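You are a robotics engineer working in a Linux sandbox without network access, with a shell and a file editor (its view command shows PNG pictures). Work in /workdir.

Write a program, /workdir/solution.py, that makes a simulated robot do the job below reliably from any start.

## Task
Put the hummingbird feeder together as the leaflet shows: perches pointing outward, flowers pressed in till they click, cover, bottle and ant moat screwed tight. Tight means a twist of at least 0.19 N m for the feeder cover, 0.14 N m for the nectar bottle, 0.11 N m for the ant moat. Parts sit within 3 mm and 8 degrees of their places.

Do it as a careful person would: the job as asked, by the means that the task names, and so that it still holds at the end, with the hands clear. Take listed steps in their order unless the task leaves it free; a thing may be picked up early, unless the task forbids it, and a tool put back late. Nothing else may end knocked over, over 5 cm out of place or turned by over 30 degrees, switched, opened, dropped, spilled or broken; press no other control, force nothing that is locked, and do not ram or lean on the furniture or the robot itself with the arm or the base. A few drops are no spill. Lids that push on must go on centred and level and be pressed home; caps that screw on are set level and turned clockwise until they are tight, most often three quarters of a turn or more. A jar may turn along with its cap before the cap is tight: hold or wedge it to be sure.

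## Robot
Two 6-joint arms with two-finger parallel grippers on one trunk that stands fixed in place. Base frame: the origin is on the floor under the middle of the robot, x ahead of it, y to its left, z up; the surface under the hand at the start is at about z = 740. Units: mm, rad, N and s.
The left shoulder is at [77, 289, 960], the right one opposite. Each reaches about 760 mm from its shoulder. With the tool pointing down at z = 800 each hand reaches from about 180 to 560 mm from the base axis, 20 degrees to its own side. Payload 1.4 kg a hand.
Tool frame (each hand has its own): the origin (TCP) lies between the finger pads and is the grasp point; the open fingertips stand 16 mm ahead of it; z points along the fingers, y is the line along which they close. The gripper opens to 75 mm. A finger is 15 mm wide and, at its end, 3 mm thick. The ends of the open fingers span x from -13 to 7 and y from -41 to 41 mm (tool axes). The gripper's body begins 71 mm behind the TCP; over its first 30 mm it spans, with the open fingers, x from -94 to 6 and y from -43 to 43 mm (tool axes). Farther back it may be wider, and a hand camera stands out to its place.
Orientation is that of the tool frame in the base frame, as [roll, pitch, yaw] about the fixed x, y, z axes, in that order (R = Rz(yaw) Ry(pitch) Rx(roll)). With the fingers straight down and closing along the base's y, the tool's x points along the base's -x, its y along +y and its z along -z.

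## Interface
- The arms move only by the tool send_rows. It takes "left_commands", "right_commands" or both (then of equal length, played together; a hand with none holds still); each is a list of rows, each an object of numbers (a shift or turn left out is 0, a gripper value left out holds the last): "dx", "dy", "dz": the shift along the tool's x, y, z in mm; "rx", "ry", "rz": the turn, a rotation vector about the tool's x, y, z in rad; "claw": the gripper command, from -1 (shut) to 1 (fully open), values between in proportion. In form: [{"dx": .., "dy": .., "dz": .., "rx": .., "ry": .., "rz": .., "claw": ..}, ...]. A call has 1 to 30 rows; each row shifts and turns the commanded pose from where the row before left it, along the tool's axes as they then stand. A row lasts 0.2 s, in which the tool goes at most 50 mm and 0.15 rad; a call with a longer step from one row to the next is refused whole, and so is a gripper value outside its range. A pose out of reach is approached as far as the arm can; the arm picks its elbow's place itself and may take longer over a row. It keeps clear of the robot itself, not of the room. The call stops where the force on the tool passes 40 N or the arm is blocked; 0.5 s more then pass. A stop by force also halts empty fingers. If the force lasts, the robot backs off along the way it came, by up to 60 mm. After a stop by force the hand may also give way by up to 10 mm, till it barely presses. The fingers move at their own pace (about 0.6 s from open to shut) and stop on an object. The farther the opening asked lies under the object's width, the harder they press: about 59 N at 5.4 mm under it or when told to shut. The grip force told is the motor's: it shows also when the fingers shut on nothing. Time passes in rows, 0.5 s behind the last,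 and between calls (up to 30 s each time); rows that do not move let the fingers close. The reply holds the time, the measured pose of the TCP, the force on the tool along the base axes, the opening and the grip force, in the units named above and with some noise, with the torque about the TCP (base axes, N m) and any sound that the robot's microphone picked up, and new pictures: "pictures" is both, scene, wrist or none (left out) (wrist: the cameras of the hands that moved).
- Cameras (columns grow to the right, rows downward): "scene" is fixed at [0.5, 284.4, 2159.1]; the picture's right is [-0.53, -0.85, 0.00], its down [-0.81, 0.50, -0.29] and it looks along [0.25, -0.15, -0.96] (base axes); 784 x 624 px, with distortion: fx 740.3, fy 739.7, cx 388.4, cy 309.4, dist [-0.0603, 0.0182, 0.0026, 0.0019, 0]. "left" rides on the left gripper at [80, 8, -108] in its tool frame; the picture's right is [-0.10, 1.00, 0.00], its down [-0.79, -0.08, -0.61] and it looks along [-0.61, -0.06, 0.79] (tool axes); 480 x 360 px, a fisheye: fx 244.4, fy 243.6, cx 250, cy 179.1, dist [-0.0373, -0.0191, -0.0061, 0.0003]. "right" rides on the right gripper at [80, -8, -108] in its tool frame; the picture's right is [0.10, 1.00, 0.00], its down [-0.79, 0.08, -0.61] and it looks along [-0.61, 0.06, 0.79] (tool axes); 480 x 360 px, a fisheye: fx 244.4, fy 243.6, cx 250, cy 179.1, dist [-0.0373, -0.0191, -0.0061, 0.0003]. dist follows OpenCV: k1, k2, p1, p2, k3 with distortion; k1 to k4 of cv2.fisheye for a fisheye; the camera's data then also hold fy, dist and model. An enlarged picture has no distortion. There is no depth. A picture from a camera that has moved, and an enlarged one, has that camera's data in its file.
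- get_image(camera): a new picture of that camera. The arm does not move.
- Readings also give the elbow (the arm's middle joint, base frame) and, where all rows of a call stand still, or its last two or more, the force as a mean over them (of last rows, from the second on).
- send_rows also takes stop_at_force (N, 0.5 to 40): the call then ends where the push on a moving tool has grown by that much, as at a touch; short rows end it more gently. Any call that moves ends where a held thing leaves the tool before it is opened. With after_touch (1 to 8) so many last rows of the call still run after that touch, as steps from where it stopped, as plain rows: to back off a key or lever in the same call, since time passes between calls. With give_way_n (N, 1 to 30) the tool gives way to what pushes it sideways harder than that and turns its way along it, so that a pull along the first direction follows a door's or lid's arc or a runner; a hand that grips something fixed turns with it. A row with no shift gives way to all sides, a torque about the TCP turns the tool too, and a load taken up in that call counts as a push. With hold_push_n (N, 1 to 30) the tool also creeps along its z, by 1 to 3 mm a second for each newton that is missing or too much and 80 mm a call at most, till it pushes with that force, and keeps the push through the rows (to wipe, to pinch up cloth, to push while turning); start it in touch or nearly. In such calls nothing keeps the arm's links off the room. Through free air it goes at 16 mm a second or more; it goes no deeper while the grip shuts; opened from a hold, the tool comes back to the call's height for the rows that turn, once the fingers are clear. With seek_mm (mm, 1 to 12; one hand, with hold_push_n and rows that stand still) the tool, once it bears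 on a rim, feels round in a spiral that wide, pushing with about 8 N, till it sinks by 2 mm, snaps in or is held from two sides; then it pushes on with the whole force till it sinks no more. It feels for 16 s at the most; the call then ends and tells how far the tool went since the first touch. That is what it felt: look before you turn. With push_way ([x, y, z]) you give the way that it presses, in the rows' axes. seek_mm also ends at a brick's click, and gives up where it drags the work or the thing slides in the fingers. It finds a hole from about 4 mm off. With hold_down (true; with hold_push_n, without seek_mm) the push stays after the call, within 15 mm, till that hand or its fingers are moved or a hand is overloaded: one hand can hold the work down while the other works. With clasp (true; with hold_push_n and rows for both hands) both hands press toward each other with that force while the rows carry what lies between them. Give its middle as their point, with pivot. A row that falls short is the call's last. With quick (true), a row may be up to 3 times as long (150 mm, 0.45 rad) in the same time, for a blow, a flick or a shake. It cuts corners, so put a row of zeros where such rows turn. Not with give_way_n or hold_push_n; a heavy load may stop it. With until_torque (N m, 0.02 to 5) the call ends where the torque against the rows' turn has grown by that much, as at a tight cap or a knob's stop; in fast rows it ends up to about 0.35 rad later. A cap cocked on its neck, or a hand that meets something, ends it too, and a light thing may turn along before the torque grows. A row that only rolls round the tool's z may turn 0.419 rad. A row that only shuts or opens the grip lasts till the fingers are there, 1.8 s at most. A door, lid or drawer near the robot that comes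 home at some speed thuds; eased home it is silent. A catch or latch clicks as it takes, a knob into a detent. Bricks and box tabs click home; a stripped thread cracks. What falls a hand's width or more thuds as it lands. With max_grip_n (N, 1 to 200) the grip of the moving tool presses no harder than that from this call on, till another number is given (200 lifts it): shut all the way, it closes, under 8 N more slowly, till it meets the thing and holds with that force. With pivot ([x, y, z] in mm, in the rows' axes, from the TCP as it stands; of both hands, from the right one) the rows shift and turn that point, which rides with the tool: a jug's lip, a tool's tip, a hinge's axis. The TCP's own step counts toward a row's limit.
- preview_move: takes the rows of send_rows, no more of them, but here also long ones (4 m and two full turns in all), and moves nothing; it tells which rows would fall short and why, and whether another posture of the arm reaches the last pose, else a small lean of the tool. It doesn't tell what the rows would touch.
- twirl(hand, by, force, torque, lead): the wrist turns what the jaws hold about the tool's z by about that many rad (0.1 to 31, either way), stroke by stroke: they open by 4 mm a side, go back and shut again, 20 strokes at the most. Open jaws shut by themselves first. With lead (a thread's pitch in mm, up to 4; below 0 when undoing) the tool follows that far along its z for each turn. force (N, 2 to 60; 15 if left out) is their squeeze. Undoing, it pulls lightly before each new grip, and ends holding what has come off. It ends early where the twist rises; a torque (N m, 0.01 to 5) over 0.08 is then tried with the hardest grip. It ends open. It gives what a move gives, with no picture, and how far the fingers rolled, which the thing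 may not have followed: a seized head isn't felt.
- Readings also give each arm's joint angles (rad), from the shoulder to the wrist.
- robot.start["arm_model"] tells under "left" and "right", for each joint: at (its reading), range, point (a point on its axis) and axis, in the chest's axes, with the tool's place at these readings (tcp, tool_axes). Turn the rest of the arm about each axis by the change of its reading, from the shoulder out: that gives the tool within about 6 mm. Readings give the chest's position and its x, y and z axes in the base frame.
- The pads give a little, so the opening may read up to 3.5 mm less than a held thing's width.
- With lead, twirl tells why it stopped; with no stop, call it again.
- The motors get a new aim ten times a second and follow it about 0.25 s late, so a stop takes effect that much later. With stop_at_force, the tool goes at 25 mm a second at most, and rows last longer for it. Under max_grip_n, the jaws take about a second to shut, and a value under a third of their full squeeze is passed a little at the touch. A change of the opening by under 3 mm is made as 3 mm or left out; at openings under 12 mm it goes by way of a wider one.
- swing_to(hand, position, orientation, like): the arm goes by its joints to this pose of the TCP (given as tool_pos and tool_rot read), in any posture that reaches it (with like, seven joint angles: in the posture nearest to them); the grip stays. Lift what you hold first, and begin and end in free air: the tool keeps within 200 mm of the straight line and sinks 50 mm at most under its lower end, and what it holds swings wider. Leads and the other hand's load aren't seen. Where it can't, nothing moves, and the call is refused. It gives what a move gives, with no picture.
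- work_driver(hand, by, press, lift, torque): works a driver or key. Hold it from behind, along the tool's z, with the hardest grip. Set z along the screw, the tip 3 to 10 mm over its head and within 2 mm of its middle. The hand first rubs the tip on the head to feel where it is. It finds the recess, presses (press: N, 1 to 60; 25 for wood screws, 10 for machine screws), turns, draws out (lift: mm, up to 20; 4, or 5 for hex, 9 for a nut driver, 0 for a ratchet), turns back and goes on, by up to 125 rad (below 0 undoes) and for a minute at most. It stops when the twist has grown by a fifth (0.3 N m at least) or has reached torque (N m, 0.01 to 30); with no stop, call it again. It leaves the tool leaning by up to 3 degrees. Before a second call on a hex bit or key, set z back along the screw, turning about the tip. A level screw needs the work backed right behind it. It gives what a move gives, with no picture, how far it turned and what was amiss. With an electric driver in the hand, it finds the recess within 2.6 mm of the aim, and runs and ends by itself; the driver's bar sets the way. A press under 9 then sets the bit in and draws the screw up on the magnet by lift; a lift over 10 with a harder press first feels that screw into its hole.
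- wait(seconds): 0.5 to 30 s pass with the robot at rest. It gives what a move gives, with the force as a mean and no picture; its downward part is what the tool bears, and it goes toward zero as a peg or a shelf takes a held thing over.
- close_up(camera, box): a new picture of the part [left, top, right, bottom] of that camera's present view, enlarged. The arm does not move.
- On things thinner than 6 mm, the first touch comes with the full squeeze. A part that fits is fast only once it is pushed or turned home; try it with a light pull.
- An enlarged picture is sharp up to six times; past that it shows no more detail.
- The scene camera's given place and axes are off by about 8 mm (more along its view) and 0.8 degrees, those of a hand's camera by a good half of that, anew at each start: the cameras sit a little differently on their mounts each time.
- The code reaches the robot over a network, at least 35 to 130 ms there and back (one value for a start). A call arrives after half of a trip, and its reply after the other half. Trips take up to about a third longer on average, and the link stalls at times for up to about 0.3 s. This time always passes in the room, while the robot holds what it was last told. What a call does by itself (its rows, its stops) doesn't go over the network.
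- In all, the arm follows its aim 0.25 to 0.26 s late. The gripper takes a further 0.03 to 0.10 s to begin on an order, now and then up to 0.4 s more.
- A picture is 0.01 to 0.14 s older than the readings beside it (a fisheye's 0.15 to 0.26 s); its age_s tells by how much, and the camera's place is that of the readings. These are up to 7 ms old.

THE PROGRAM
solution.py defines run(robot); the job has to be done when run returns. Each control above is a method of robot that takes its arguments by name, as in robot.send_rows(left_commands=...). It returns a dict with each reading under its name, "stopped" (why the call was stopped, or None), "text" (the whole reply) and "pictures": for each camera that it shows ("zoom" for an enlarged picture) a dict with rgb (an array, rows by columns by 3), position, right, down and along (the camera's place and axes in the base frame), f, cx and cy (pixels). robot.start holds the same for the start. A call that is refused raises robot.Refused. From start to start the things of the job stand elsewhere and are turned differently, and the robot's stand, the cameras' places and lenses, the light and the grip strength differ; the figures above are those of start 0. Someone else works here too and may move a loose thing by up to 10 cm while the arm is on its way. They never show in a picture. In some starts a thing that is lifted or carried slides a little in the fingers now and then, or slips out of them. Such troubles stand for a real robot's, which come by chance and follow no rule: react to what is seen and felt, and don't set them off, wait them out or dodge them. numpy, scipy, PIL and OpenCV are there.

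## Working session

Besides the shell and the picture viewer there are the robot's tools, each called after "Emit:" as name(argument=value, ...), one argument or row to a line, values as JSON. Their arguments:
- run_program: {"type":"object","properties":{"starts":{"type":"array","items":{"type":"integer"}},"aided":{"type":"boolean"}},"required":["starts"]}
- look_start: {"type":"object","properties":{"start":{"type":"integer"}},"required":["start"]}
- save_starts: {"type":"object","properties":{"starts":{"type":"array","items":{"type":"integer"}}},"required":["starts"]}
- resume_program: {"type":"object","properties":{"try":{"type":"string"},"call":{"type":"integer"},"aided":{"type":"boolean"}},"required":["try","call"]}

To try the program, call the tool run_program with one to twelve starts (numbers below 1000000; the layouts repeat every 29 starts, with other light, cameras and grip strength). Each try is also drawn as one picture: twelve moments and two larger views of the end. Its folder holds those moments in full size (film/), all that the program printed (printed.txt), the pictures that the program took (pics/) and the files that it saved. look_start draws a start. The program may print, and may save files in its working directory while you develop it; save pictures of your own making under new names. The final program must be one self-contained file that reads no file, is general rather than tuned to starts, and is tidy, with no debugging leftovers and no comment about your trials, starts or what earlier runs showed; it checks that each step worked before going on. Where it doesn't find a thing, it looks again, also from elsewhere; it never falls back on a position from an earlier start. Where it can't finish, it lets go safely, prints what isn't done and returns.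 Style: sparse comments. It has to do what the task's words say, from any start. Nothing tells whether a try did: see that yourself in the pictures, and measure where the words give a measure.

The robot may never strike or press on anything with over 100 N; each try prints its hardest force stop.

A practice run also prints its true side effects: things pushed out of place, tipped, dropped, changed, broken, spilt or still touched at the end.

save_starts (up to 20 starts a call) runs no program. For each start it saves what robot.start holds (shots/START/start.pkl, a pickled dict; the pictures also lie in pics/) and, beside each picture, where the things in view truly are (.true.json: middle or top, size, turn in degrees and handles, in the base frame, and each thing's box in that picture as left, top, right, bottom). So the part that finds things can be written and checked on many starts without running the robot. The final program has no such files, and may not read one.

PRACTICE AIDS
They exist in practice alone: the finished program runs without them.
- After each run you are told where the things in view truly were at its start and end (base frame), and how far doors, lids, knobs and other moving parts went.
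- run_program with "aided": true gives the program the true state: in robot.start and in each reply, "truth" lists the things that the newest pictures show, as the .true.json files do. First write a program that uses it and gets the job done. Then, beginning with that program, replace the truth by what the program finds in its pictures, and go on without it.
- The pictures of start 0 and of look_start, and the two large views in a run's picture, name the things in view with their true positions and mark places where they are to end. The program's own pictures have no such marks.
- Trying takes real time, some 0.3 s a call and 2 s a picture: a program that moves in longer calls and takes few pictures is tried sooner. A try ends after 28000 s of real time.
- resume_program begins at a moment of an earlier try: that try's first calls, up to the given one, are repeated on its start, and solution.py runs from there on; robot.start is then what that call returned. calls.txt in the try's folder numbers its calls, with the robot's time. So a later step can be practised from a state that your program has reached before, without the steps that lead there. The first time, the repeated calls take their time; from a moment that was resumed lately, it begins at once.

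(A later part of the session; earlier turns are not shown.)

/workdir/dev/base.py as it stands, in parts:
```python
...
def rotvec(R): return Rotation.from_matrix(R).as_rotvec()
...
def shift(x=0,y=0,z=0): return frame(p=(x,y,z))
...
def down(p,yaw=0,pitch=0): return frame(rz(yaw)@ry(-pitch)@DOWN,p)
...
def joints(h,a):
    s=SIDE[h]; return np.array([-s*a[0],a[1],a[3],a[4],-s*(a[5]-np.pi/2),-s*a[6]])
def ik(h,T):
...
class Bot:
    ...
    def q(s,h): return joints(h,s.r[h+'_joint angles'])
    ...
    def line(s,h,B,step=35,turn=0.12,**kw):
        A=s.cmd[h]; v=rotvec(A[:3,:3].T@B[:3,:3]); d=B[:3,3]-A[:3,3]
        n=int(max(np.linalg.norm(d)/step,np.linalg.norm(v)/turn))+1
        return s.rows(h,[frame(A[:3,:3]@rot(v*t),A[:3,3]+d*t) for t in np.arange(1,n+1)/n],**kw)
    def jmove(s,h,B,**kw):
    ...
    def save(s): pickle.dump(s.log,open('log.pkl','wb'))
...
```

```bash
cd /workdir; cat > dev/mont.py <<'E'
import numpy as np, cv2
from PIL import Image
def mont(ims,cols,size,path='/workdir/pics/m.png',labels=None):
    w,h=size if isinstance(size,tuple) else (size,size)
    rows=(len(ims)+cols-1)//cols; W=np.zeros((rows*h,cols*w,3),np.uint8)
    for i,im in enumerate(ims):
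        k=min(w/im.shape[1],h/im.shape[0]); a=cv2.resize(np.ascontiguousarray(im),None,fx=k,fy=k,interpolation=cv2.INTER_AREA if k<1 else cv2.INTER_CUBIC)[:h,:w]
        a=np.ascontiguousarray(a); cv2.putText(a,str(labels[i] if labels else i),(3,14),0,0.45,(0,255,255),1)
        W[(i//cols)*h:(i//cols)*h+a.shape[0],(i%cols)*w:(i%cols)*w+a.shape[1]]=a
    Image.fromarray(W).save(path)
E
cd dev; python3 - <<'E'
from base import *; from mont import mont
L=pickle.load(open('../runs/006_start1/log.pkl','rb'))
for i,l in enumerate(L):
    if l['tag']=='moat' and l['truth']: print(i,l['r']['right_tool_pos'],[ (t['centre'],t['yaw']) for t in (l['truth']['things'] if isinstance(l['truth'],dict) else l['truth']) if 'moat' in t['name']])
Z=[(i,l) for i,l in enumerate(L) if 'box' in l]
A=[(i,l) for i,l in Z if l['tag'] in('moat','flower')]
mont([l['pic']['rgb'] for i,l in A],6,320,labels=[i for i,l in A])
A=[(i,l) for i,l in Z if l['tag'] in('perch','bottle')]
mont([l['pic']['rgb'] for i,l in A],5,360,'/workdir/pics/m2.png',labels=[i for i,l in A])
A=[(i,l) for i,l in Z if l['tag'] in('cover','basin')]
mont([l['pic']['rgb'] for i,l in A],4,480,'/workdir/pics/m3.png',labels=[i for i,l in A])
E
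```

```text
0 [517.7, -440.4, 855.6] [([502.0, -474.0, 762.0], -124.0)]
1 [517.7, -440.4, 855.6] [([502.0, -474.0, 762.0], -124.0)]
2 [479.9, -403.0, 826.7] [([546.0, -496.0, 763.0], -147.0)]
3 [479.9, -403.0, 826.7] [([546.0, -496.0, 763.0], -147.0)]
4 [426.5, -449.6, 822.9] [([546.0, -496.0, 763.0], -147.0)]
5 [426.5, -449.6, 822.9] [([546.0, -496.0, 763.0], -147.0)]
6 [468.5, -466.2, 855.6] [([546.0, -496.0, 763.0], -147.0)]
7 [468.5, -466.2, 855.6] [([546.0, -496.0, 763.0], -147.0)]
8 [443.2, -517.2, 828.5] [([546.0, -496.0, 763.0], -147.0)]
9 [443.2, -517.2, 828.5] [([546.0, -496.0, 763.0], -147.0)]
10 [500.6, -508.9, 856.8] [([546.0, -496.0, 763.0], -147.0)]
11 [500.6, -508.9, 856.8] [([546.0, -496.0, 763.0], -147.0)]
```

View /workdir/pics/m.png

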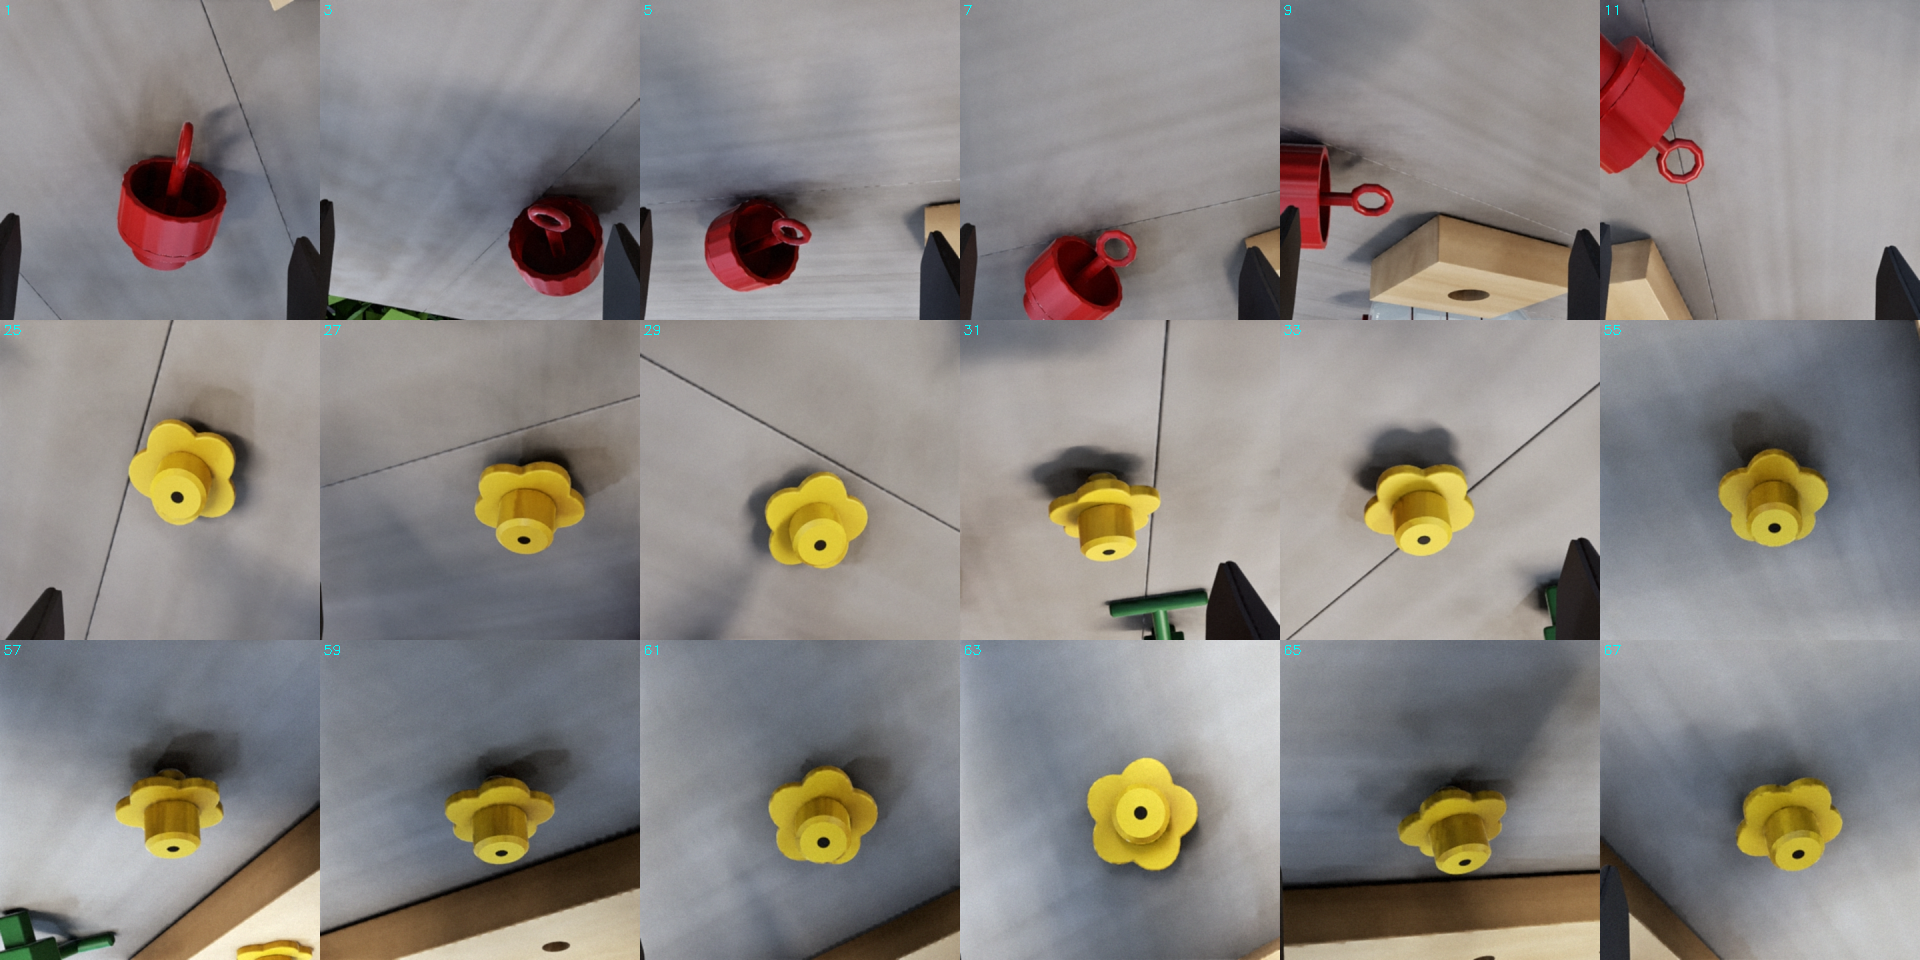

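View /workdir/pics/m2.png

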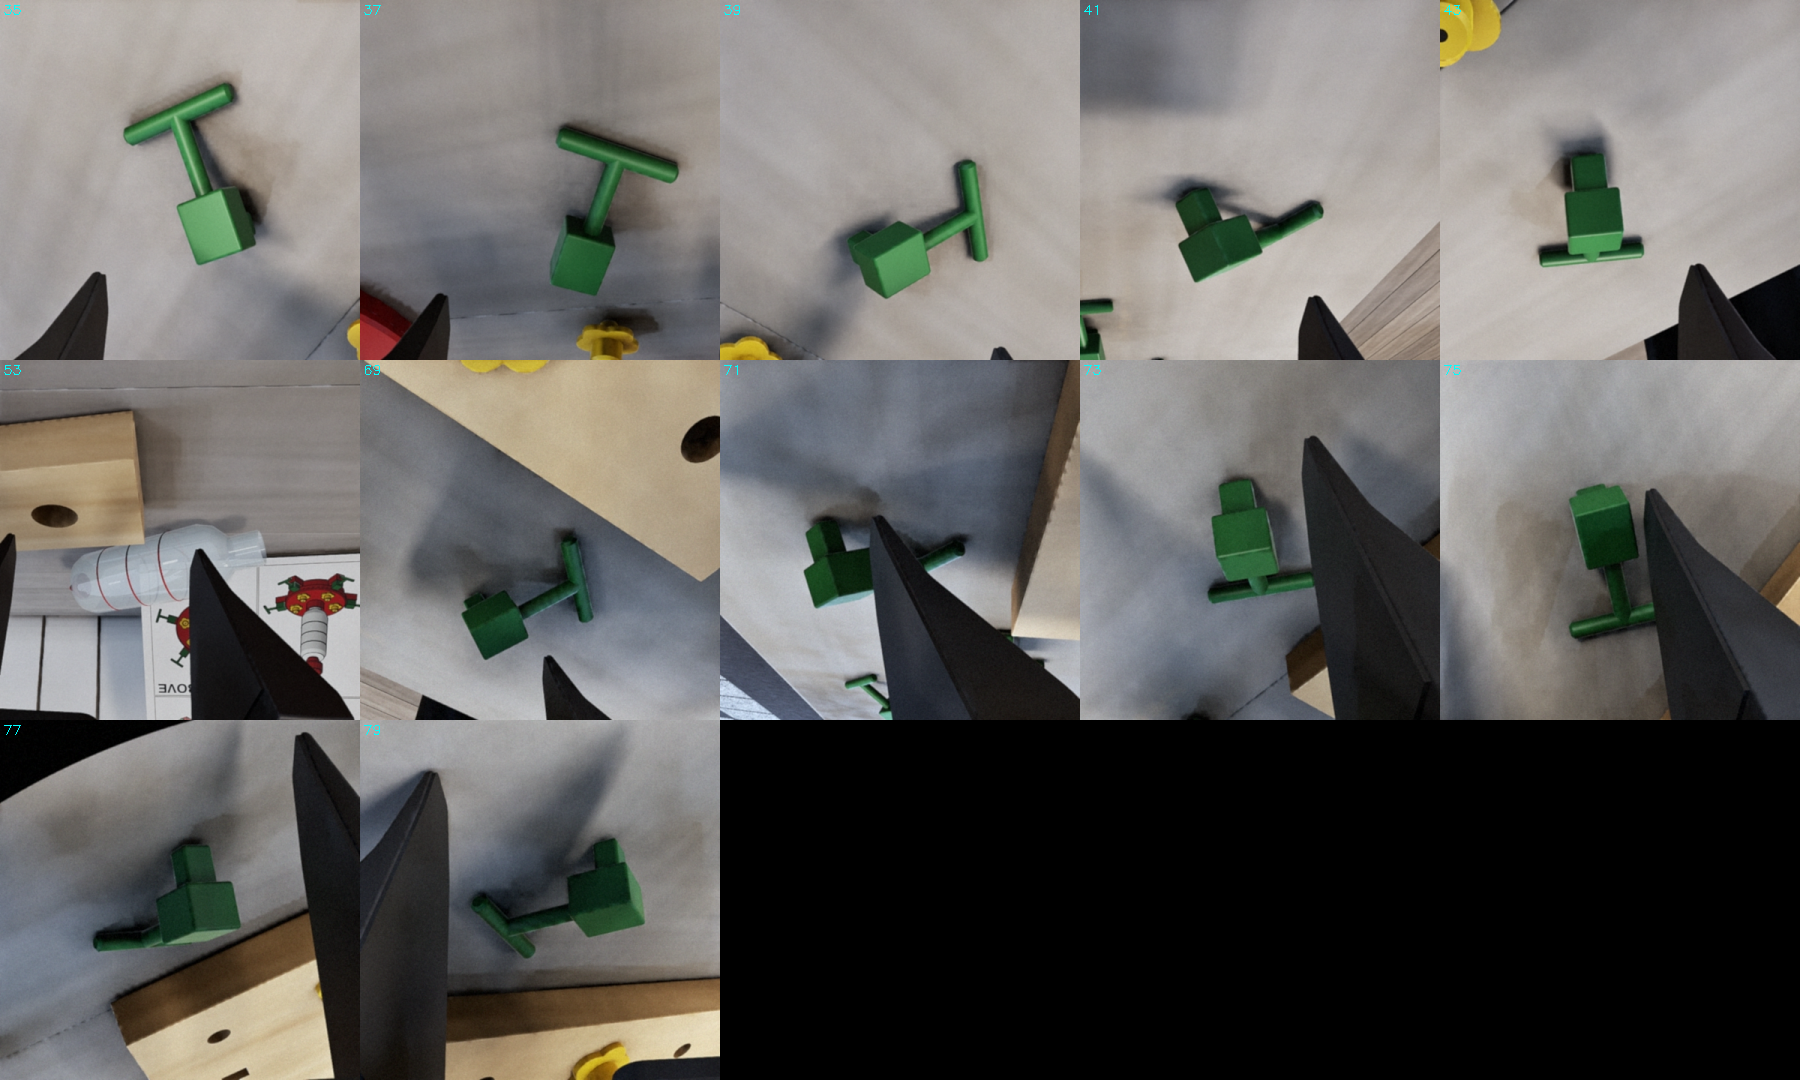

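View /workdir/pics/m3.png

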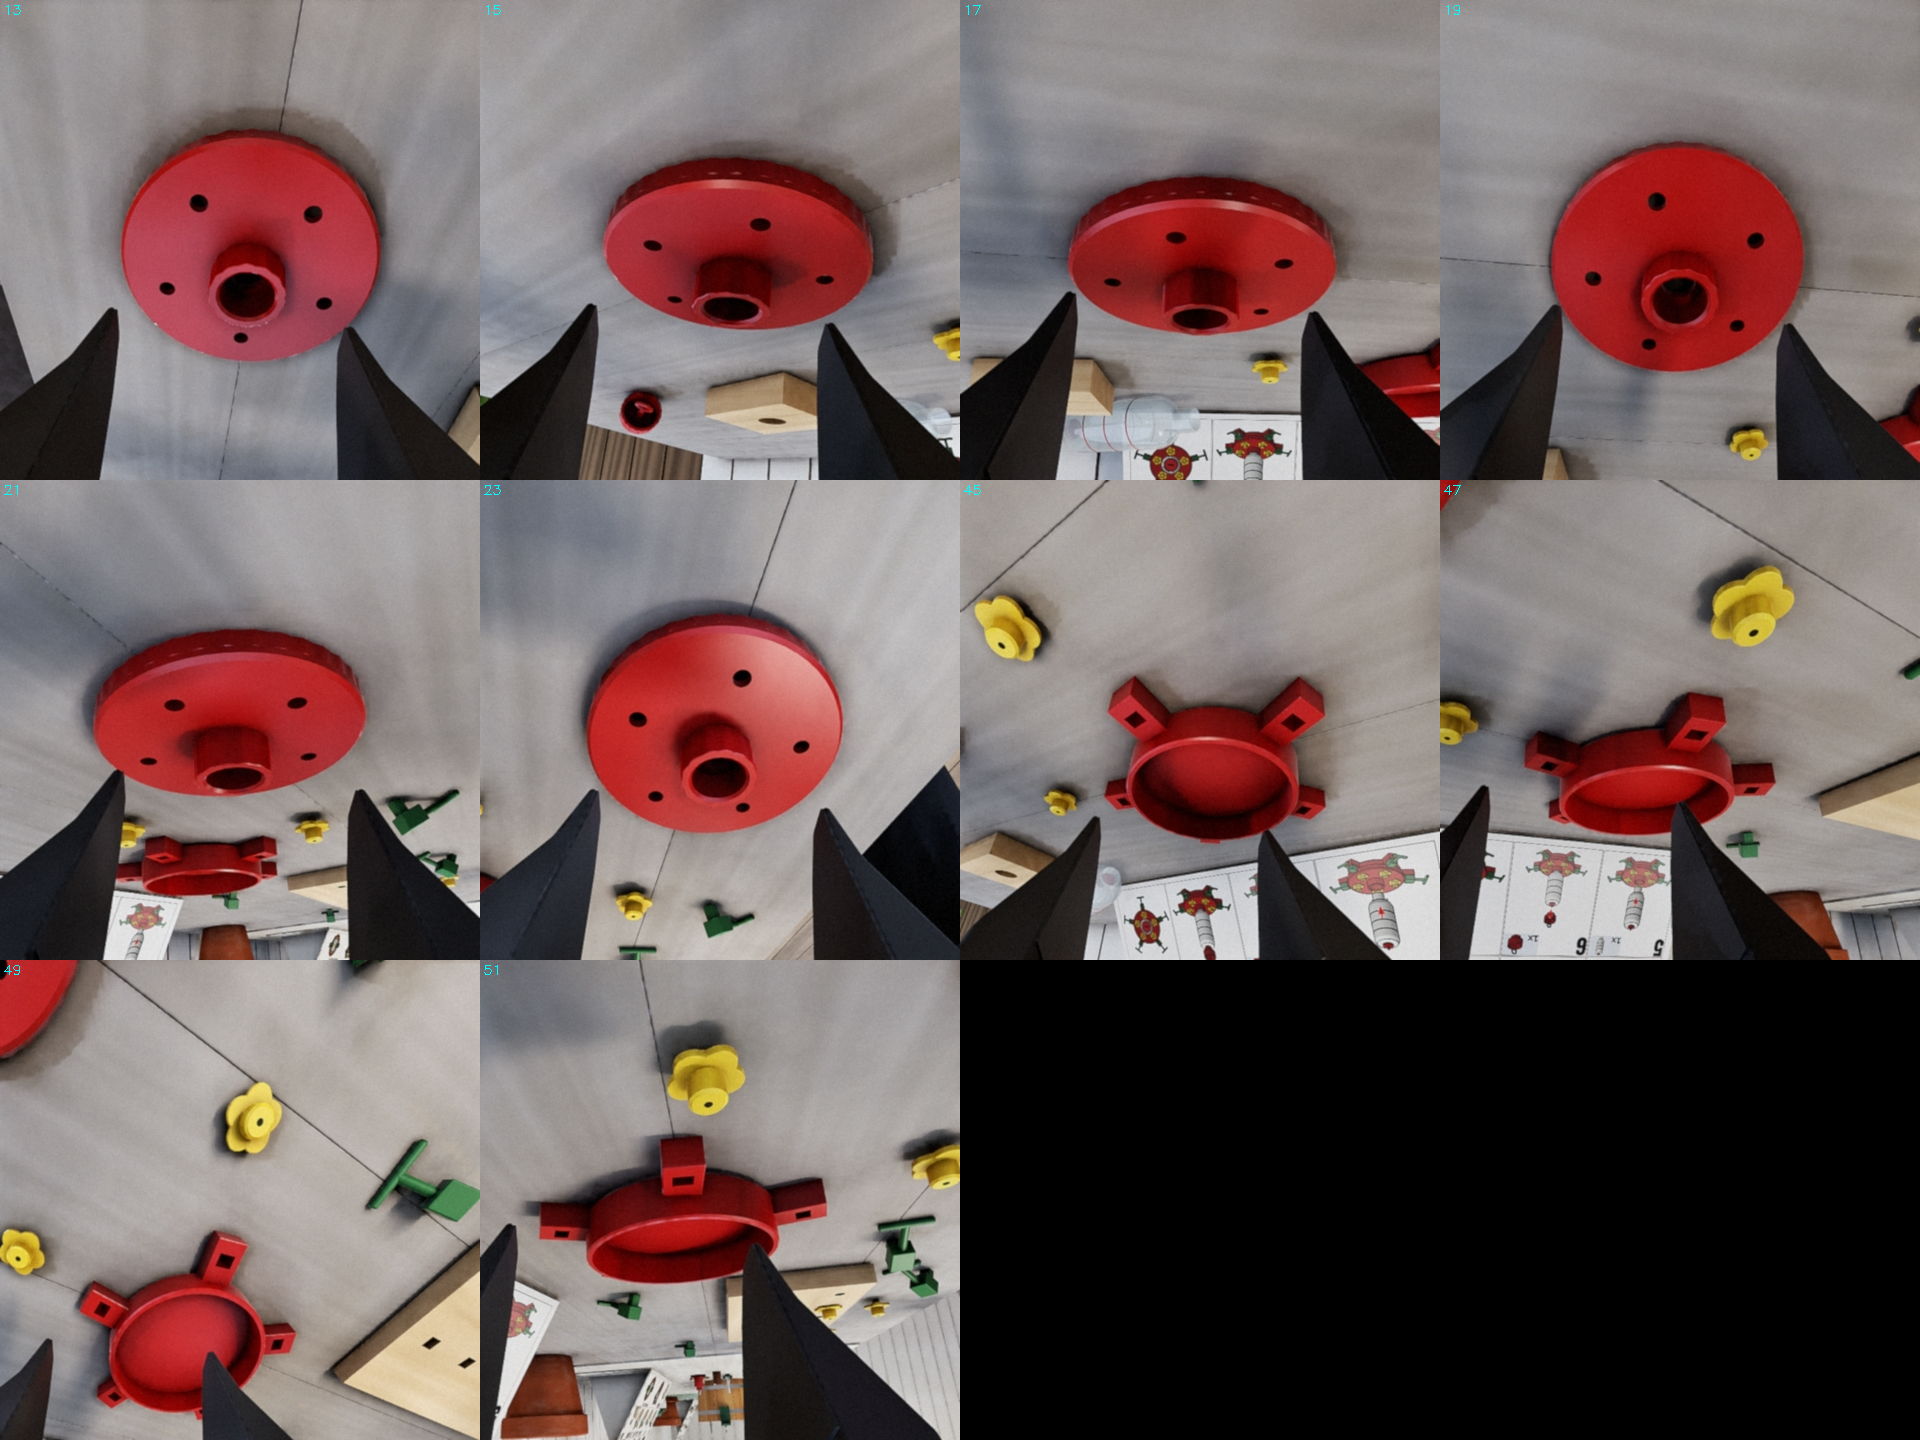

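```bash
cd /workdir/dev; python3 - <<'E'
from base import *
L=pickle.load(open('../runs/006_start1/log.pkl','rb'))
for i in list(range(25,44,4))+list(range(55,len(L),2)):
    l=L[i]; h=l['cam']; print(i,l['tag'],l['r'][h+'_tool_pos'],l['r'][h+'_tool_rot'],joints(h,l['r'][h+'_joint angles']),l['box'],l['r'][h+'_wrist_force'])
print(L[69]['r']['text'][:300])
E
```

```text
25 flower [430.3, -74.4, 820.0] [-3.079, 0.105, 1.813] [0.48 0.78 1.37 1.07 0.09 1.82] [178, 71, 270, 163] [-2.2, -1.8, 1.2]
29 flower [422.3, -103.5, 817.6] [3.084, 0.127, -2.764] [ 0.47  0.71  1.51  0.79 -0.05  0.09] [226, 59, 321, 155] [-4.8, -2.2, 0.1]
33 flower [449.8, -105.1, 816.4] [3.102, 0.258, -1.018] [ 0.47  0.8   1.35  1.06 -0.25 -1.67] [230, 100, 315, 185] [-6.5, -3.1, 0.8]
37 perch [313.2, -47.6, 807.8] [3.138, 0.51, 2.731] [0.9  0.43 2.02 0.54 0.49 1.27] [168, 44, 298, 175] [1.6, 0.9, -2.3]
41 perch [359.1, -109.6, 802.2] [3.03, 0.632, -1.702] [ 0.39  0.42  2.12  0.37 -0.6  -1.01] [223, 59, 346, 182] [4.2, 1.5, -2.4]
55 flower [348.0, 277.8, 820.1] [-3.136, 0.171, 1.266] [-0.13  0.26  2.19  0.73  0.17  1.75] [201, 83, 292, 173] [0.9, -0.7, 0.9]
57 flower [320.2, 304.6, 803.5] [-3.136, 0.597, 2.033] [0.23 0.14 2.48 0.37 0.58 1.3 ] [202, 87, 292, 176] [2.3, 1.8, 0.0]
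59 flower [296.9, 283.1, 808.2] [3.089, 0.546, 2.63] [-0.   -0.15  2.77  0.    0.21  0.44] [201, 87, 290, 175] [3.6, 1.3, -1.7]
61 flower [329.1, 266.3, 822.9] [3.094, 0.044, 2.656] [-0.19  0.29  2.15  0.65 -0.03  0.29] [199, 85, 289, 175] [-4.6, 2.1, 1.1]
63 flower [368.5, 245.7, 815.3] [3.091, -0.562, 2.691] [-0.27  1.01  1.23  1.45 -0.14  0.15] [200, 84, 290, 174] [-6.8, 2.4, 0.8]
65 flower [297.6, 237.3, 791.2] [2.88, 0.474, -2.86] [-0.48  0.19  2.49  0.3  -0.52 -0.79] [198, 107, 290, 199] [0.5, 1.4, -0.6]
67 flower [335.9, 236.6, 800.4] [2.904, 0.258, -1.988] [-0.25  0.46  2.01  0.86 -0.29 -1.46] [191, 93, 288, 190] [-4.4, 1.4, 0.3]
69 perch [316.1, 148.4, 787.2] [-2.889, 0.251, 0.555] [-0.6   0.57  1.92  0.99  0.12  2.04] [209, 25, 373, 189] [-3.7, 3.1, 1.7]
71 perch [313.3, 187.7, 776.9] [-2.875, 0.49, 1.402] [-0.27  0.53  2.06  0.8   0.5   1.6 ] [246, 97, 380, 232] [4.4, 0.2, -0.9]
73 perch [290.5, 159.0, 793.3] [-3.08, -0.07, 2.218] [-0.58  0.48  2.05  0.7   0.03  0.34] [229, 126, 352, 249] [1.7, -0.4, 1.9]
75 perch [317.4, 124.4, 780.2] [-3.065, -0.663, 2.183] [-0.68  1.2   1.08  1.52 -0.1   0.22] [220, 102, 366, 247] [-5.3, 4.5, 2.3]
77 perch [258.4, 133.1, 776.0] [2.804, 0.155, 2.855] [-0.84  0.45  2.19  0.56 -0.37 -0.59] [215, 147, 327, 260] [3.4, -3.6, -1.7]
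79 perch [292.7, 107.8, 776.5] [2.613, 0.094, -2.585] [-0.69  0.85  1.57  1.2  -0.24 -1.33] [171, 142, 296, 268] [-0.4, -0.6, 6.7]
81 board [336.4, 107.9, 822.0] [2.667, -0.288, -3.131] [-0.64  1.03  1.1   1.52 -0.21 -0.63] [210, 75, 480, 346] [-6.3, 3.8, 0.5]
83 board [278.3, 58.1, 782.4] [2.358, 0.328, -2.861] [-0.95  1.12  1.14  1.59 -0.47 -1.54] [172, 108, 384, 320] [1.4, -4.3, 18.7]
85 board [278.3, 58.6, 781.9] [2.358, 0.323, -2.847] [-0.94  1.13  1.14  1.6  -0.46 -1.55] [171, 111, 383, 323] [0.3, -5.4, 19.1]
87 board [281.0, 59.7, 782.7] [2.389, 0.242, -2.752] [-0.89  1.12  1.13  1.6  -0.37 -1.51] [170, 127, 385, 343] [1.2, -8.8, 13.9]
89 board [281.3, 59.8, 782.3] [2.384, 0.232, -2.758] [-0.89  1.13  1.11  1.61 -0.37 -1.5 ] [171, 127, 387, 343] [0.6, -7.5, 17.1]
91 board [281.3, 60.1, 781.9] [2.389, 0.225, -2.737] [-0.88  1.13  1.11  1.6  -0.36 -1.51] [170, 131, 386, 347] [0.5, -7.3, 17.7]
time_s: 156.1
left_tool_pos: [316.1, 148.4, 787.2]
left_tool_rot: [-2.889, 0.251, 0.555]
left_wrist_force: [-3.7, 3.1, 1.7]
left_mean force: [-3.12, 2.5, 1.42]
left_moment: [0.1, 0.01, 0.03]
left_gripper_width: 74.9
left_finger_force: 0.1
left_joint angles: [0.599, 0.569, 0.0, 1.922, 0.986, 1.45, -2
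```

```bash
cd /workdir; cat > solution.py <<'E'
import sys; sys.path.insert(0,'/workdir/dev')
from base import *
def run(robot):
    b=Bot(robot); d=np.radians; h='left'
    def err(tag):
        T=b.T(h); C=b.cmd[h]; q=ik(h,C)
        print('%-10s'%tag,b.r['time_s'],T[:3,3]-C[:3,3],np.degrees(rotvec(T[:3,:3]@C[:3,:3].T)),np.degrees(b.q(h)-q),b.r[h+'_wrist_force'], [k for k in b.r if not k.startswith(('left_','right_','chest','time','stopped','text','pictures','left joints'))])
    for k,(p,yaw,pitch) in enumerate([((350,300,900),0,0),((350,300,900),90,0),((350,300,900),0,0),((350,300,900),0,30),((350,300,900),-60,30),((400,100,880),-60,0),((500,300,880),50,30),((300,300,900),0,0),((300,300,900),0,-20),((300,300,900),0,0)]):
        b.jmove(h,down(p,d(yaw),d(pitch))); err('move%d'%k)
        b.rows(h,[b.cmd[h]]); err(' zero')
        if k>=5:
            b.rows(h,[b.cmd[h]@shift(0.3,0,0)]); err(' small')
            b.rows(h,[b.cmd[h]@shift(-0.3,0,0)]); err(' small')
    b.cmd[h]=b.T(h)
    for k in range(6):
        b.line(h,b.cmd[h]@shift(0,0,10*(-1)**k)); err('z10')
    for k in range(6):
        b.line(h,b.cmd[h]@shift(30*(-1)**k,0,0),step=5); err('x30slow')
E
```

```text
(no output)
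```

Emit:
run_program(
  starts=[1],
  aided=true,
)

```text
start 1: the program ran to its end; ended at 52 s after 42 calls; force stops 0; side effects: none; picture: runs/007_start1/film.png
truly, at the start (base frame, mm): feeder basin middle [540.0, -44.0, 754.0], turned -79.0 degrees; perch middle [387.0, 34.0, 746.0], turned -84.0 degrees; perch middle [340.0, 139.0, 746.0], turned -39.0 degrees; perch middle [581.0, 466.0, 746.0], turned 72.0 degrees; perch middle [328.0, -68.0, 746.0], turned 144.0 degrees; perch middle [621.0, 138.0, 746.0], turned 39.0 degrees; feeder cover middle [390.0, -247.0, 756.0], turned -70.0 degrees; feeding flower middle [368.0, 414.0, 750.0], turned -27.0 degrees; feeding flower middle [410.0, 189.0, 762.0], turned -44.0 degrees; feeding flower middle [408.0, -86.0, 750.0], turned -88.0 degrees; feeding flower middle [340.0, 260.0, 750.0], turned -147.0 degrees; feeding flower middle [522.0, -178.0, 750.0], turned 88.0 degrees; nectar bottle middle [694.0, -297.0, 768.0], turned 33.0 degrees; ant moat middle [502.0, -474.0, 762.0], turned -124.0 degrees; drying board middle [450.0, 240.0, 750.0], turned -90.0 degrees; bottle block middle [599.0, -362.0, 755.0], turned -83.0 degrees
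truly, at the end (base frame, mm): feeder basin middle [540.0, -44.0, 754.0], turned -79.0 degrees; perch middle [387.0, 34.0, 746.0], turned -84.0 degrees; perch middle [340.0, 139.0, 746.0], turned -39.0 degrees; perch middle [581.0, 466.0, 746.0], turned 72.0 degrees; perch middle [328.0, -68.0, 746.0], turned 144.0 degrees; perch middle [621.0, 138.0, 746.0], turned 39.0 degrees; feeder cover middle [390.0, -247.0, 756.0], turned -70.0 degrees; feeding flower middle [368.0, 414.0, 750.0], turned -27.0 degrees; feeding flower middle [410.0, 189.0, 762.0], turned -44.0 degrees; feeding flower middle [408.0, -86.0, 750.0], turned -88.0 degrees; feeding flower middle [340.0, 260.0, 750.0], turned -147.0 degrees; feeding flower middle [522.0, -178.0, 750.0], turned 88.0 degrees; nectar bottle middle [694.0, -297.0, 768.0], turned 33.0 degrees; ant moat middle [502.0, -474.0, 762.0], turned -124.0 degrees; drying board middle [450.0, 240.0, 750.0], turned -90.0 degrees; bottle block middle [599.0, -362.0, 755.0], turned -83.0 degrees
 -0.5, 0.4] ['truth']
 small     29.7 [1.8 1.7 0.2] [ 0.49 -0.23  0.38] [ 0.11  0.1  -0.16 -0.15 -0.53 -0.29] [4.3, -0.8, -0.4] ['truth']
move8      30.9 [ 5.7  1.4 -2.2] [ 0.31 -1.78  0.22] [ 0.11 -0.36  0.05 -1.61 -0.18 -0.11] [-4.7, -0.4, -1.3] ['truth']
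 zero      31.6 [2.  0.7 0.7] [ 0.3  -0.63  0.1 ] [ 0.11 -0.13 -0.24 -0.18 -0.18 -0.11] [-5.6, -1.0, 0.0] ['truth']
 small     32.4 [2.28 0.7  0.7 ] [ 0.3  -0.63  0.1 ] [ 0.11 -0.07 -0.31 -0.18 -0.18 -0.11] [-4.1, 1.2, 0.2] ['truth']
 small     33.1 [2.  1.5 0.4] [ 0.3  -0.63  0.1 ] [ 0.17 -0.13 -0.24 -0.18 -0.18 -0.11] [-1.8, -0.3, 1.6] ['truth']
move9      34.5 [-1.3  1.6  1.1] [0.2  0.92 0.38] [ 0.29  0.5  -0.68  1.05 -0.18 -0.17] [4.3, -0.3, 0.4] ['truth']
 zero      35.3 [-1.2  0.6  0.7] [0.2  0.75 0.2 ] [-0.    0.45 -0.45  0.77 -0.18 -0.17] [2.6, 0.0, -0.6] ['truth']
 small     36.0 [-1.4  0.3  0.7] [0.2  0.75 0.2 ] [-0.    0.28 -0.34  0.77 -0.18 -0.17] [4.5, 0.9, 0.3] ['truth']
 small     36.8 [-1.7  0.3  0.7] [0.2  0.75 0.2 ] [-0.    0.22 -0.27  0.77 -0.18 -0.17] [4.0, -0.2, 0.5] ['truth']
z10        37.5 [-0.57 -0.14  2.2 ] [ 0.   -0.11 -0.11] [ 0.02 -0.42 -0.13  0.35  0.02  0.05] [-0.2, 1.2, 2.9] ['truth']
z10        38.3 [ 2.9  0.7 -1.9] [ 0.   -0.86  0.11] [ 0.14 -0.07  0.36 -1.18  0.02  0.06] [0.0, 0.1, -2.3] ['truth']
z10        39.0 [-0.27 -0.04  2.1 ] [ 0.   -0.17 -0.11] [-0.1  -0.42 -0.13  0.29  0.02  0.05] [0.6, 0.6, 1.8] ['truth']
z10        39.8 [ 2.7 -0.3 -2.7] [ 0.   -0.86 -0.11] [-0.09 -0.07  0.59 -1.35  0.02  0.06] [-0.2, 0.3, -2.4] ['truth']
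z10        40.5 [0.13 0.06 1.6 ] [ 0.   -0.11 -0.11] [ 0.02 -0.19 -0.13  0.17  0.02  0.05] [-0.5, 0.0, 2.0] ['truth']
z10        41.3 [ 3.  -0.4 -2.8] [ 0.   -0.92 -0.11] [-0.09 -0.07  0.48 -1.35  0.02  0.06] [0.2, 0.0, -1.5] ['truth']
x30slow    43.1 [ 2.5   0.21 -2.29] [ 0.   -0.52  0.  ] [-0.06  0.19  0.27 -0.95  0.02  0.09] [3.4, 0.4, 0.5] ['truth']
x30slow    44.8 [ 2.4  0.1 -0.6] [ 0.   -1.03  0.  ] [ 0.03 -0.47  0.36 -1.07  0.02  0.06] [-3.6, 0.1, -1.9] ['truth']
x30slow    46.6 [ 3.1  -0.39 -0.99] [ 0.   -0.86 -0.17] [-0.12  0.01  0.1  -0.83  0.02  0.09] [3.8, 1.1, -0.4] ['truth']
x30slow    48.3 [ 2.6 -0.2 -0.6] [ 0.   -1.03 -0.11] [-0.09 -0.36  0.36 -0.95  0.02  0.06] [-4.1, 0.9, -0.2] ['truth']
x30slow    50.1 [ 2.8  -0.09 -1.69] [ 0.   -0.63  0.  ] [ 0.05  0.19  0.1  -0.83  0.02  0.09] [4.0, -1.1, 0.0] ['truth']
x30slow    51.9 [ 1.8  0.1 -0.7] [ 0.   -0.92 -0.11] [ 0.03 -0.47  0.48 -0.95  0.02  0.06] [-4.7, 0.4, -1.2] ['truth']
```

```bash
cd /workdir; cat $(ls -d runs/* | tail -1)/printed.txt
```

```text
move0      1.6 [-3.3  3.   2.9] [-0.02  0.57 -1.41] [ 0.29 -0.4  -0.09  1.09 -0.01  1.72] [-0.2, 0.0, 1.7] ['truth']
 zero      2.3 [-1.1  1.4  1.8] [-0.02  0.11 -0.49] [ 0.17 -0.29 -0.09  0.4  -0.01  0.69] [-0.8, 0.4, 0.9] ['truth']
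move1      5.3 [-3.7 -0.1 -0.6] [-0.04  0.84 -1.9 ] [-0.03  0.27 -0.19  0.69 -0.01  1.85] [5.2, 0.6, 0.1] ['truth']
 zero      6.1 [-2.8 -0.3 -0.8] [-0.11  0.78 -0.81] [-0.03  0.27 -0.19  0.69 -0.01  0.76] [2.1, 0.2, -1.6] ['truth']
move2      9.0 [ 0.8 -0.1 -0.7] [-0.02 -0.29  1.87] [ 0.17 -0.06  0.19 -0.4  -0.01 -1.6 ] [-5.3, -0.1, -1.2] ['truth']
 zero      9.8 [ 1.   1.3 -0.2] [-0.02 -0.29  0.61] [ 0.29 -0.06  0.08 -0.29 -0.01 -0.4 ] [-4.9, 1.2, 0.0] ['truth']
move3      11.1 [-8.6  0.4 -3.1] [0.02 2.5  0.51] [-0.    0.36 -0.29  2.45 -0.18 -0.52] [2.9, 0.4, 0.9] ['truth']
 zero      11.9 [-1.9  0.3 -1.2] [-0.03  0.61  0.48] [-0.    0.13 -0.12  0.45 -0.3  -0.52] [2.9, 1.1, 1.7] ['truth']
move4      14.4 [ 1.6  1.6 -0.2] [ 0.52 -0.13  1.34] [-0.1  -0.05  0.15 -0.86 -0.76 -1.43] [-3.7, -1.7, -1.3] ['truth']
 zero      15.1 [1.6 1.1 0. ] [ 0.12 -0.25  0.54] [ 0.12  0.01 -0.02 -0.58 -0.19 -0.52] [-3.6, -2.1, -1.1] ['truth']
move5      17.2 [ 3.4 -2.7 -1. ] [-1.44 -0.25 -0.89] [ 0.33 -0.07  0.13 -1.13  1.08  1.24] [-5.7, 3.5, -0.1] ['truth']
 zero      17.9 [ 2.4 -1.3 -1.2] [-0.68 -0.43 -0.71] [ 0.16 -0.07  0.13 -0.85  0.39  0.84] [-4.4, 1.9, 0.2] ['truth']
 small     18.7 [ 2.25 -1.06 -0.9 ] [-0.64 -0.26 -0.71] [ 0.14 -0.    0.02 -0.57  0.39  0.82] [-4.6, 3.1, -0.4] ['truth']
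 small     19.5 [ 2.1 -1.1 -0.6] [-0.59 -0.23 -0.71] [ 0.16 -0.07  0.08 -0.62  0.39  0.72] [-5.0, 3.1, -1.6] ['truth']
move6      23.0 [-4.1 -0.9 -3.5] [-0.08  1.7  -1.49] [ 0.1   0.35 -0.13  0.79  0.73  1.56] [4.2, -0.8, -0.4] ['truth']
 zero      23.8 [-2.6 -0.7 -3.1] [-0.33  1.17 -0.71] [ 0.1   0.35 -0.13  0.56  0.61  0.64] [2.9, 0.3, -1.2] ['truth']
 small     24.6 [-2.13 -0.5  -3.15] [-0.34  0.98 -0.68] [ 0.13  0.37 -0.08  0.42  0.62  0.67] [6.0, -1.1, -0.7] ['truth']
 small     25.3 [-2.  -1.5 -3.4] [-0.34  0.98 -0.68] [-0.01  0.35 -0.13  0.39  0.61  0.53] [0.0, 0.3, -2.5] ['truth']
move7      27.5 [3.6 2.4 0.5] [ 0.9  -0.5   1.53] [ 0.17  0.22 -0.45 -0.26 -0.93 -1.38] [3.5, -0.1, 0.4] ['truth']
 zero      28.2 [2.3 2.  0.5] [ 0.49 -0.28  0.49] [ 0.17  0.1  -0.27 -0.15 -0.53 -0.29] [5.2, -1.3, -0.6] ['truth']
 small     29.0 [2.5 2.  0.5] [ 0.49 -0.28  0.49] [ 0.17  0.17 -0.34 -0.14 -0.53 -0.29] [3.6, -0.5, 0.4] ['truth']
 small     29.7 [1.8 1.7 0.2] [ 0.49 -0.23  0.38] [ 0.11  0.1  -0.16 -0.15 -0.53 -0.29] [4.3, -0.8, -0.4] ['truth']
move8      30.9 [ 5.7  1.4 -2.2] [ 0.31 -1.78  0.22] [ 0.11 -0.36  0.05 -1.61 -0.18 -0.11] [-4.7, -0.4, -1.3] ['truth']
 zero      31.6 [2.  0.7 0.7] [ 0.3  -0.63  0.1 ] [ 0.11 -0.13 -0.24 -0.18 -0.18 -0.11] [-5.6, -1.0, 0.0] ['truth']
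 small     32.4 [2.28 0.7  0.7 ] [ 0.3  -0.63  0.1 ] [ 0.11 -0.07 -0.31 -0.18 -0.18 -0.11] [-4.1, 1.2, 0.2] ['truth']
 small     33.1 [2.  1.5 0.4] [ 0.3  -0.63  0.1 ] [ 0.17 -0.13 -0.24 -0.18 -0.18 -0.11] [-1.8, -0.3, 1.6] ['truth']
move9      34.5 [-1.3  1.6  1.1] [0.2  0.92 0.38] [ 0.29  0.5  -0.68  1.05 -0.18 -0.17] [4.3, -0.3, 0.4] ['truth']
 zero      35.3 [-1.2  0.6  0.7] [0.2  0.75 0.2 ] [-0.    0.45 -0.45  0.77 -0.18 -0.17] [2.6, 0.0, -0.6] ['truth']
 small     36.0 [-1.4  0.3  0.7] [0.2  0.75 0.2 ] [-0.    0.28 -0.34  0.77 -0.18 -0.17] [4.5, 0.9, 0.3] ['truth']
 small     36.8 [-1.7  0.3  0.7] [0.2  0.75 0.2 ] [-0.    0.22 -0.27  0.77 -0.18 -0.17] [4.0, -0.2, 0.5] ['truth']
z10        37.5 [-0.57 -0.14  2.2 ] [ 0.   -0.11 -0.11] [ 0.02 -0.42 -0.13  0.35  0.02  0.05] [-0.2, 1.2, 2.9] ['truth']
z10        38.3 [ 2.9  0.7 -1.9] [ 0.   -0.86  0.11] [ 0.14 -0.07  0.36 -1.18  0.02  0.06] [0.0, 0.1, -2.3] ['truth']
z10        39.0 [-0.27 -0.04  2.1 ] [ 0.   -0.17 -0.11] [-0.1  -0.42 -0.13  0.29  0.02  0.05] [0.6, 0.6, 1.8] ['truth']
z10        39.8 [ 2.7 -0.3 -2.7] [ 0.   -0.86 -0.11] [-0.09 -0.07  0.59 -1.35  0.02  0.06] [-0.2, 0.3, -2.4] ['truth']
z10        40.5 [0.13 0.06 1.6 ] [ 0.   -0.11 -0.11] [ 0.02 -0.19 -0.13  0.17  0.02  0.05] [-0.5, 0.0, 2.0] ['truth']
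z10        41.3 [ 3.  -0.4 -2.8] [ 0.   -0.92 -0.11] [-0.09 -0.07  0.48 -1.35  0.02  0.06] [0.2, 0.0, -1.5] ['truth']
x30slow    43.1 [ 2.5   0.21 -2.29] [ 0.   -0.52  0.  ] [-0.06  0.19  0.27 -0.95  0.02  0.09] [3.4, 0.4, 0.5] ['truth']
x30slow    44.8 [ 2.4  0.1 -0.6] [ 0.   -1.03  0.  ] [ 0.03 -0.47  0.36 -1.07  0.02  0.06] [-3.6, 0.1, -1.9] ['truth']
x30slow    46.6 [ 3.1  -0.39 -0.99] [ 0.   -0.86 -0.17] [-0.12  0.01  0.1  -0.83  0.02  0.09] [3.8, 1.1, -0.4] ['truth']
x30slow    48.3 [ 2.6 -0.2 -0.6] [ 0.   -1.03 -0.11] [-0.09 -0.36  0.36 -0.95  0.02  0.06] [-4.1, 0.9, -0.2] ['truth']
x30slow    50.1 [ 2.8  -0.09 -1.69] [ 0.   -0.63  0.  ] [ 0.05  0.19  0.1  -0.83  0.02  0.09] [4.0, -1.1, 0.0] ['truth']
x30slow    51.9 [ 1.8  0.1 -0.7] [ 0.   -0.92 -0.11] [ 0.03 -0.47  0.48 -0.95  0.02  0.06] [-4.7, 0.4, -1.2] ['truth']
```

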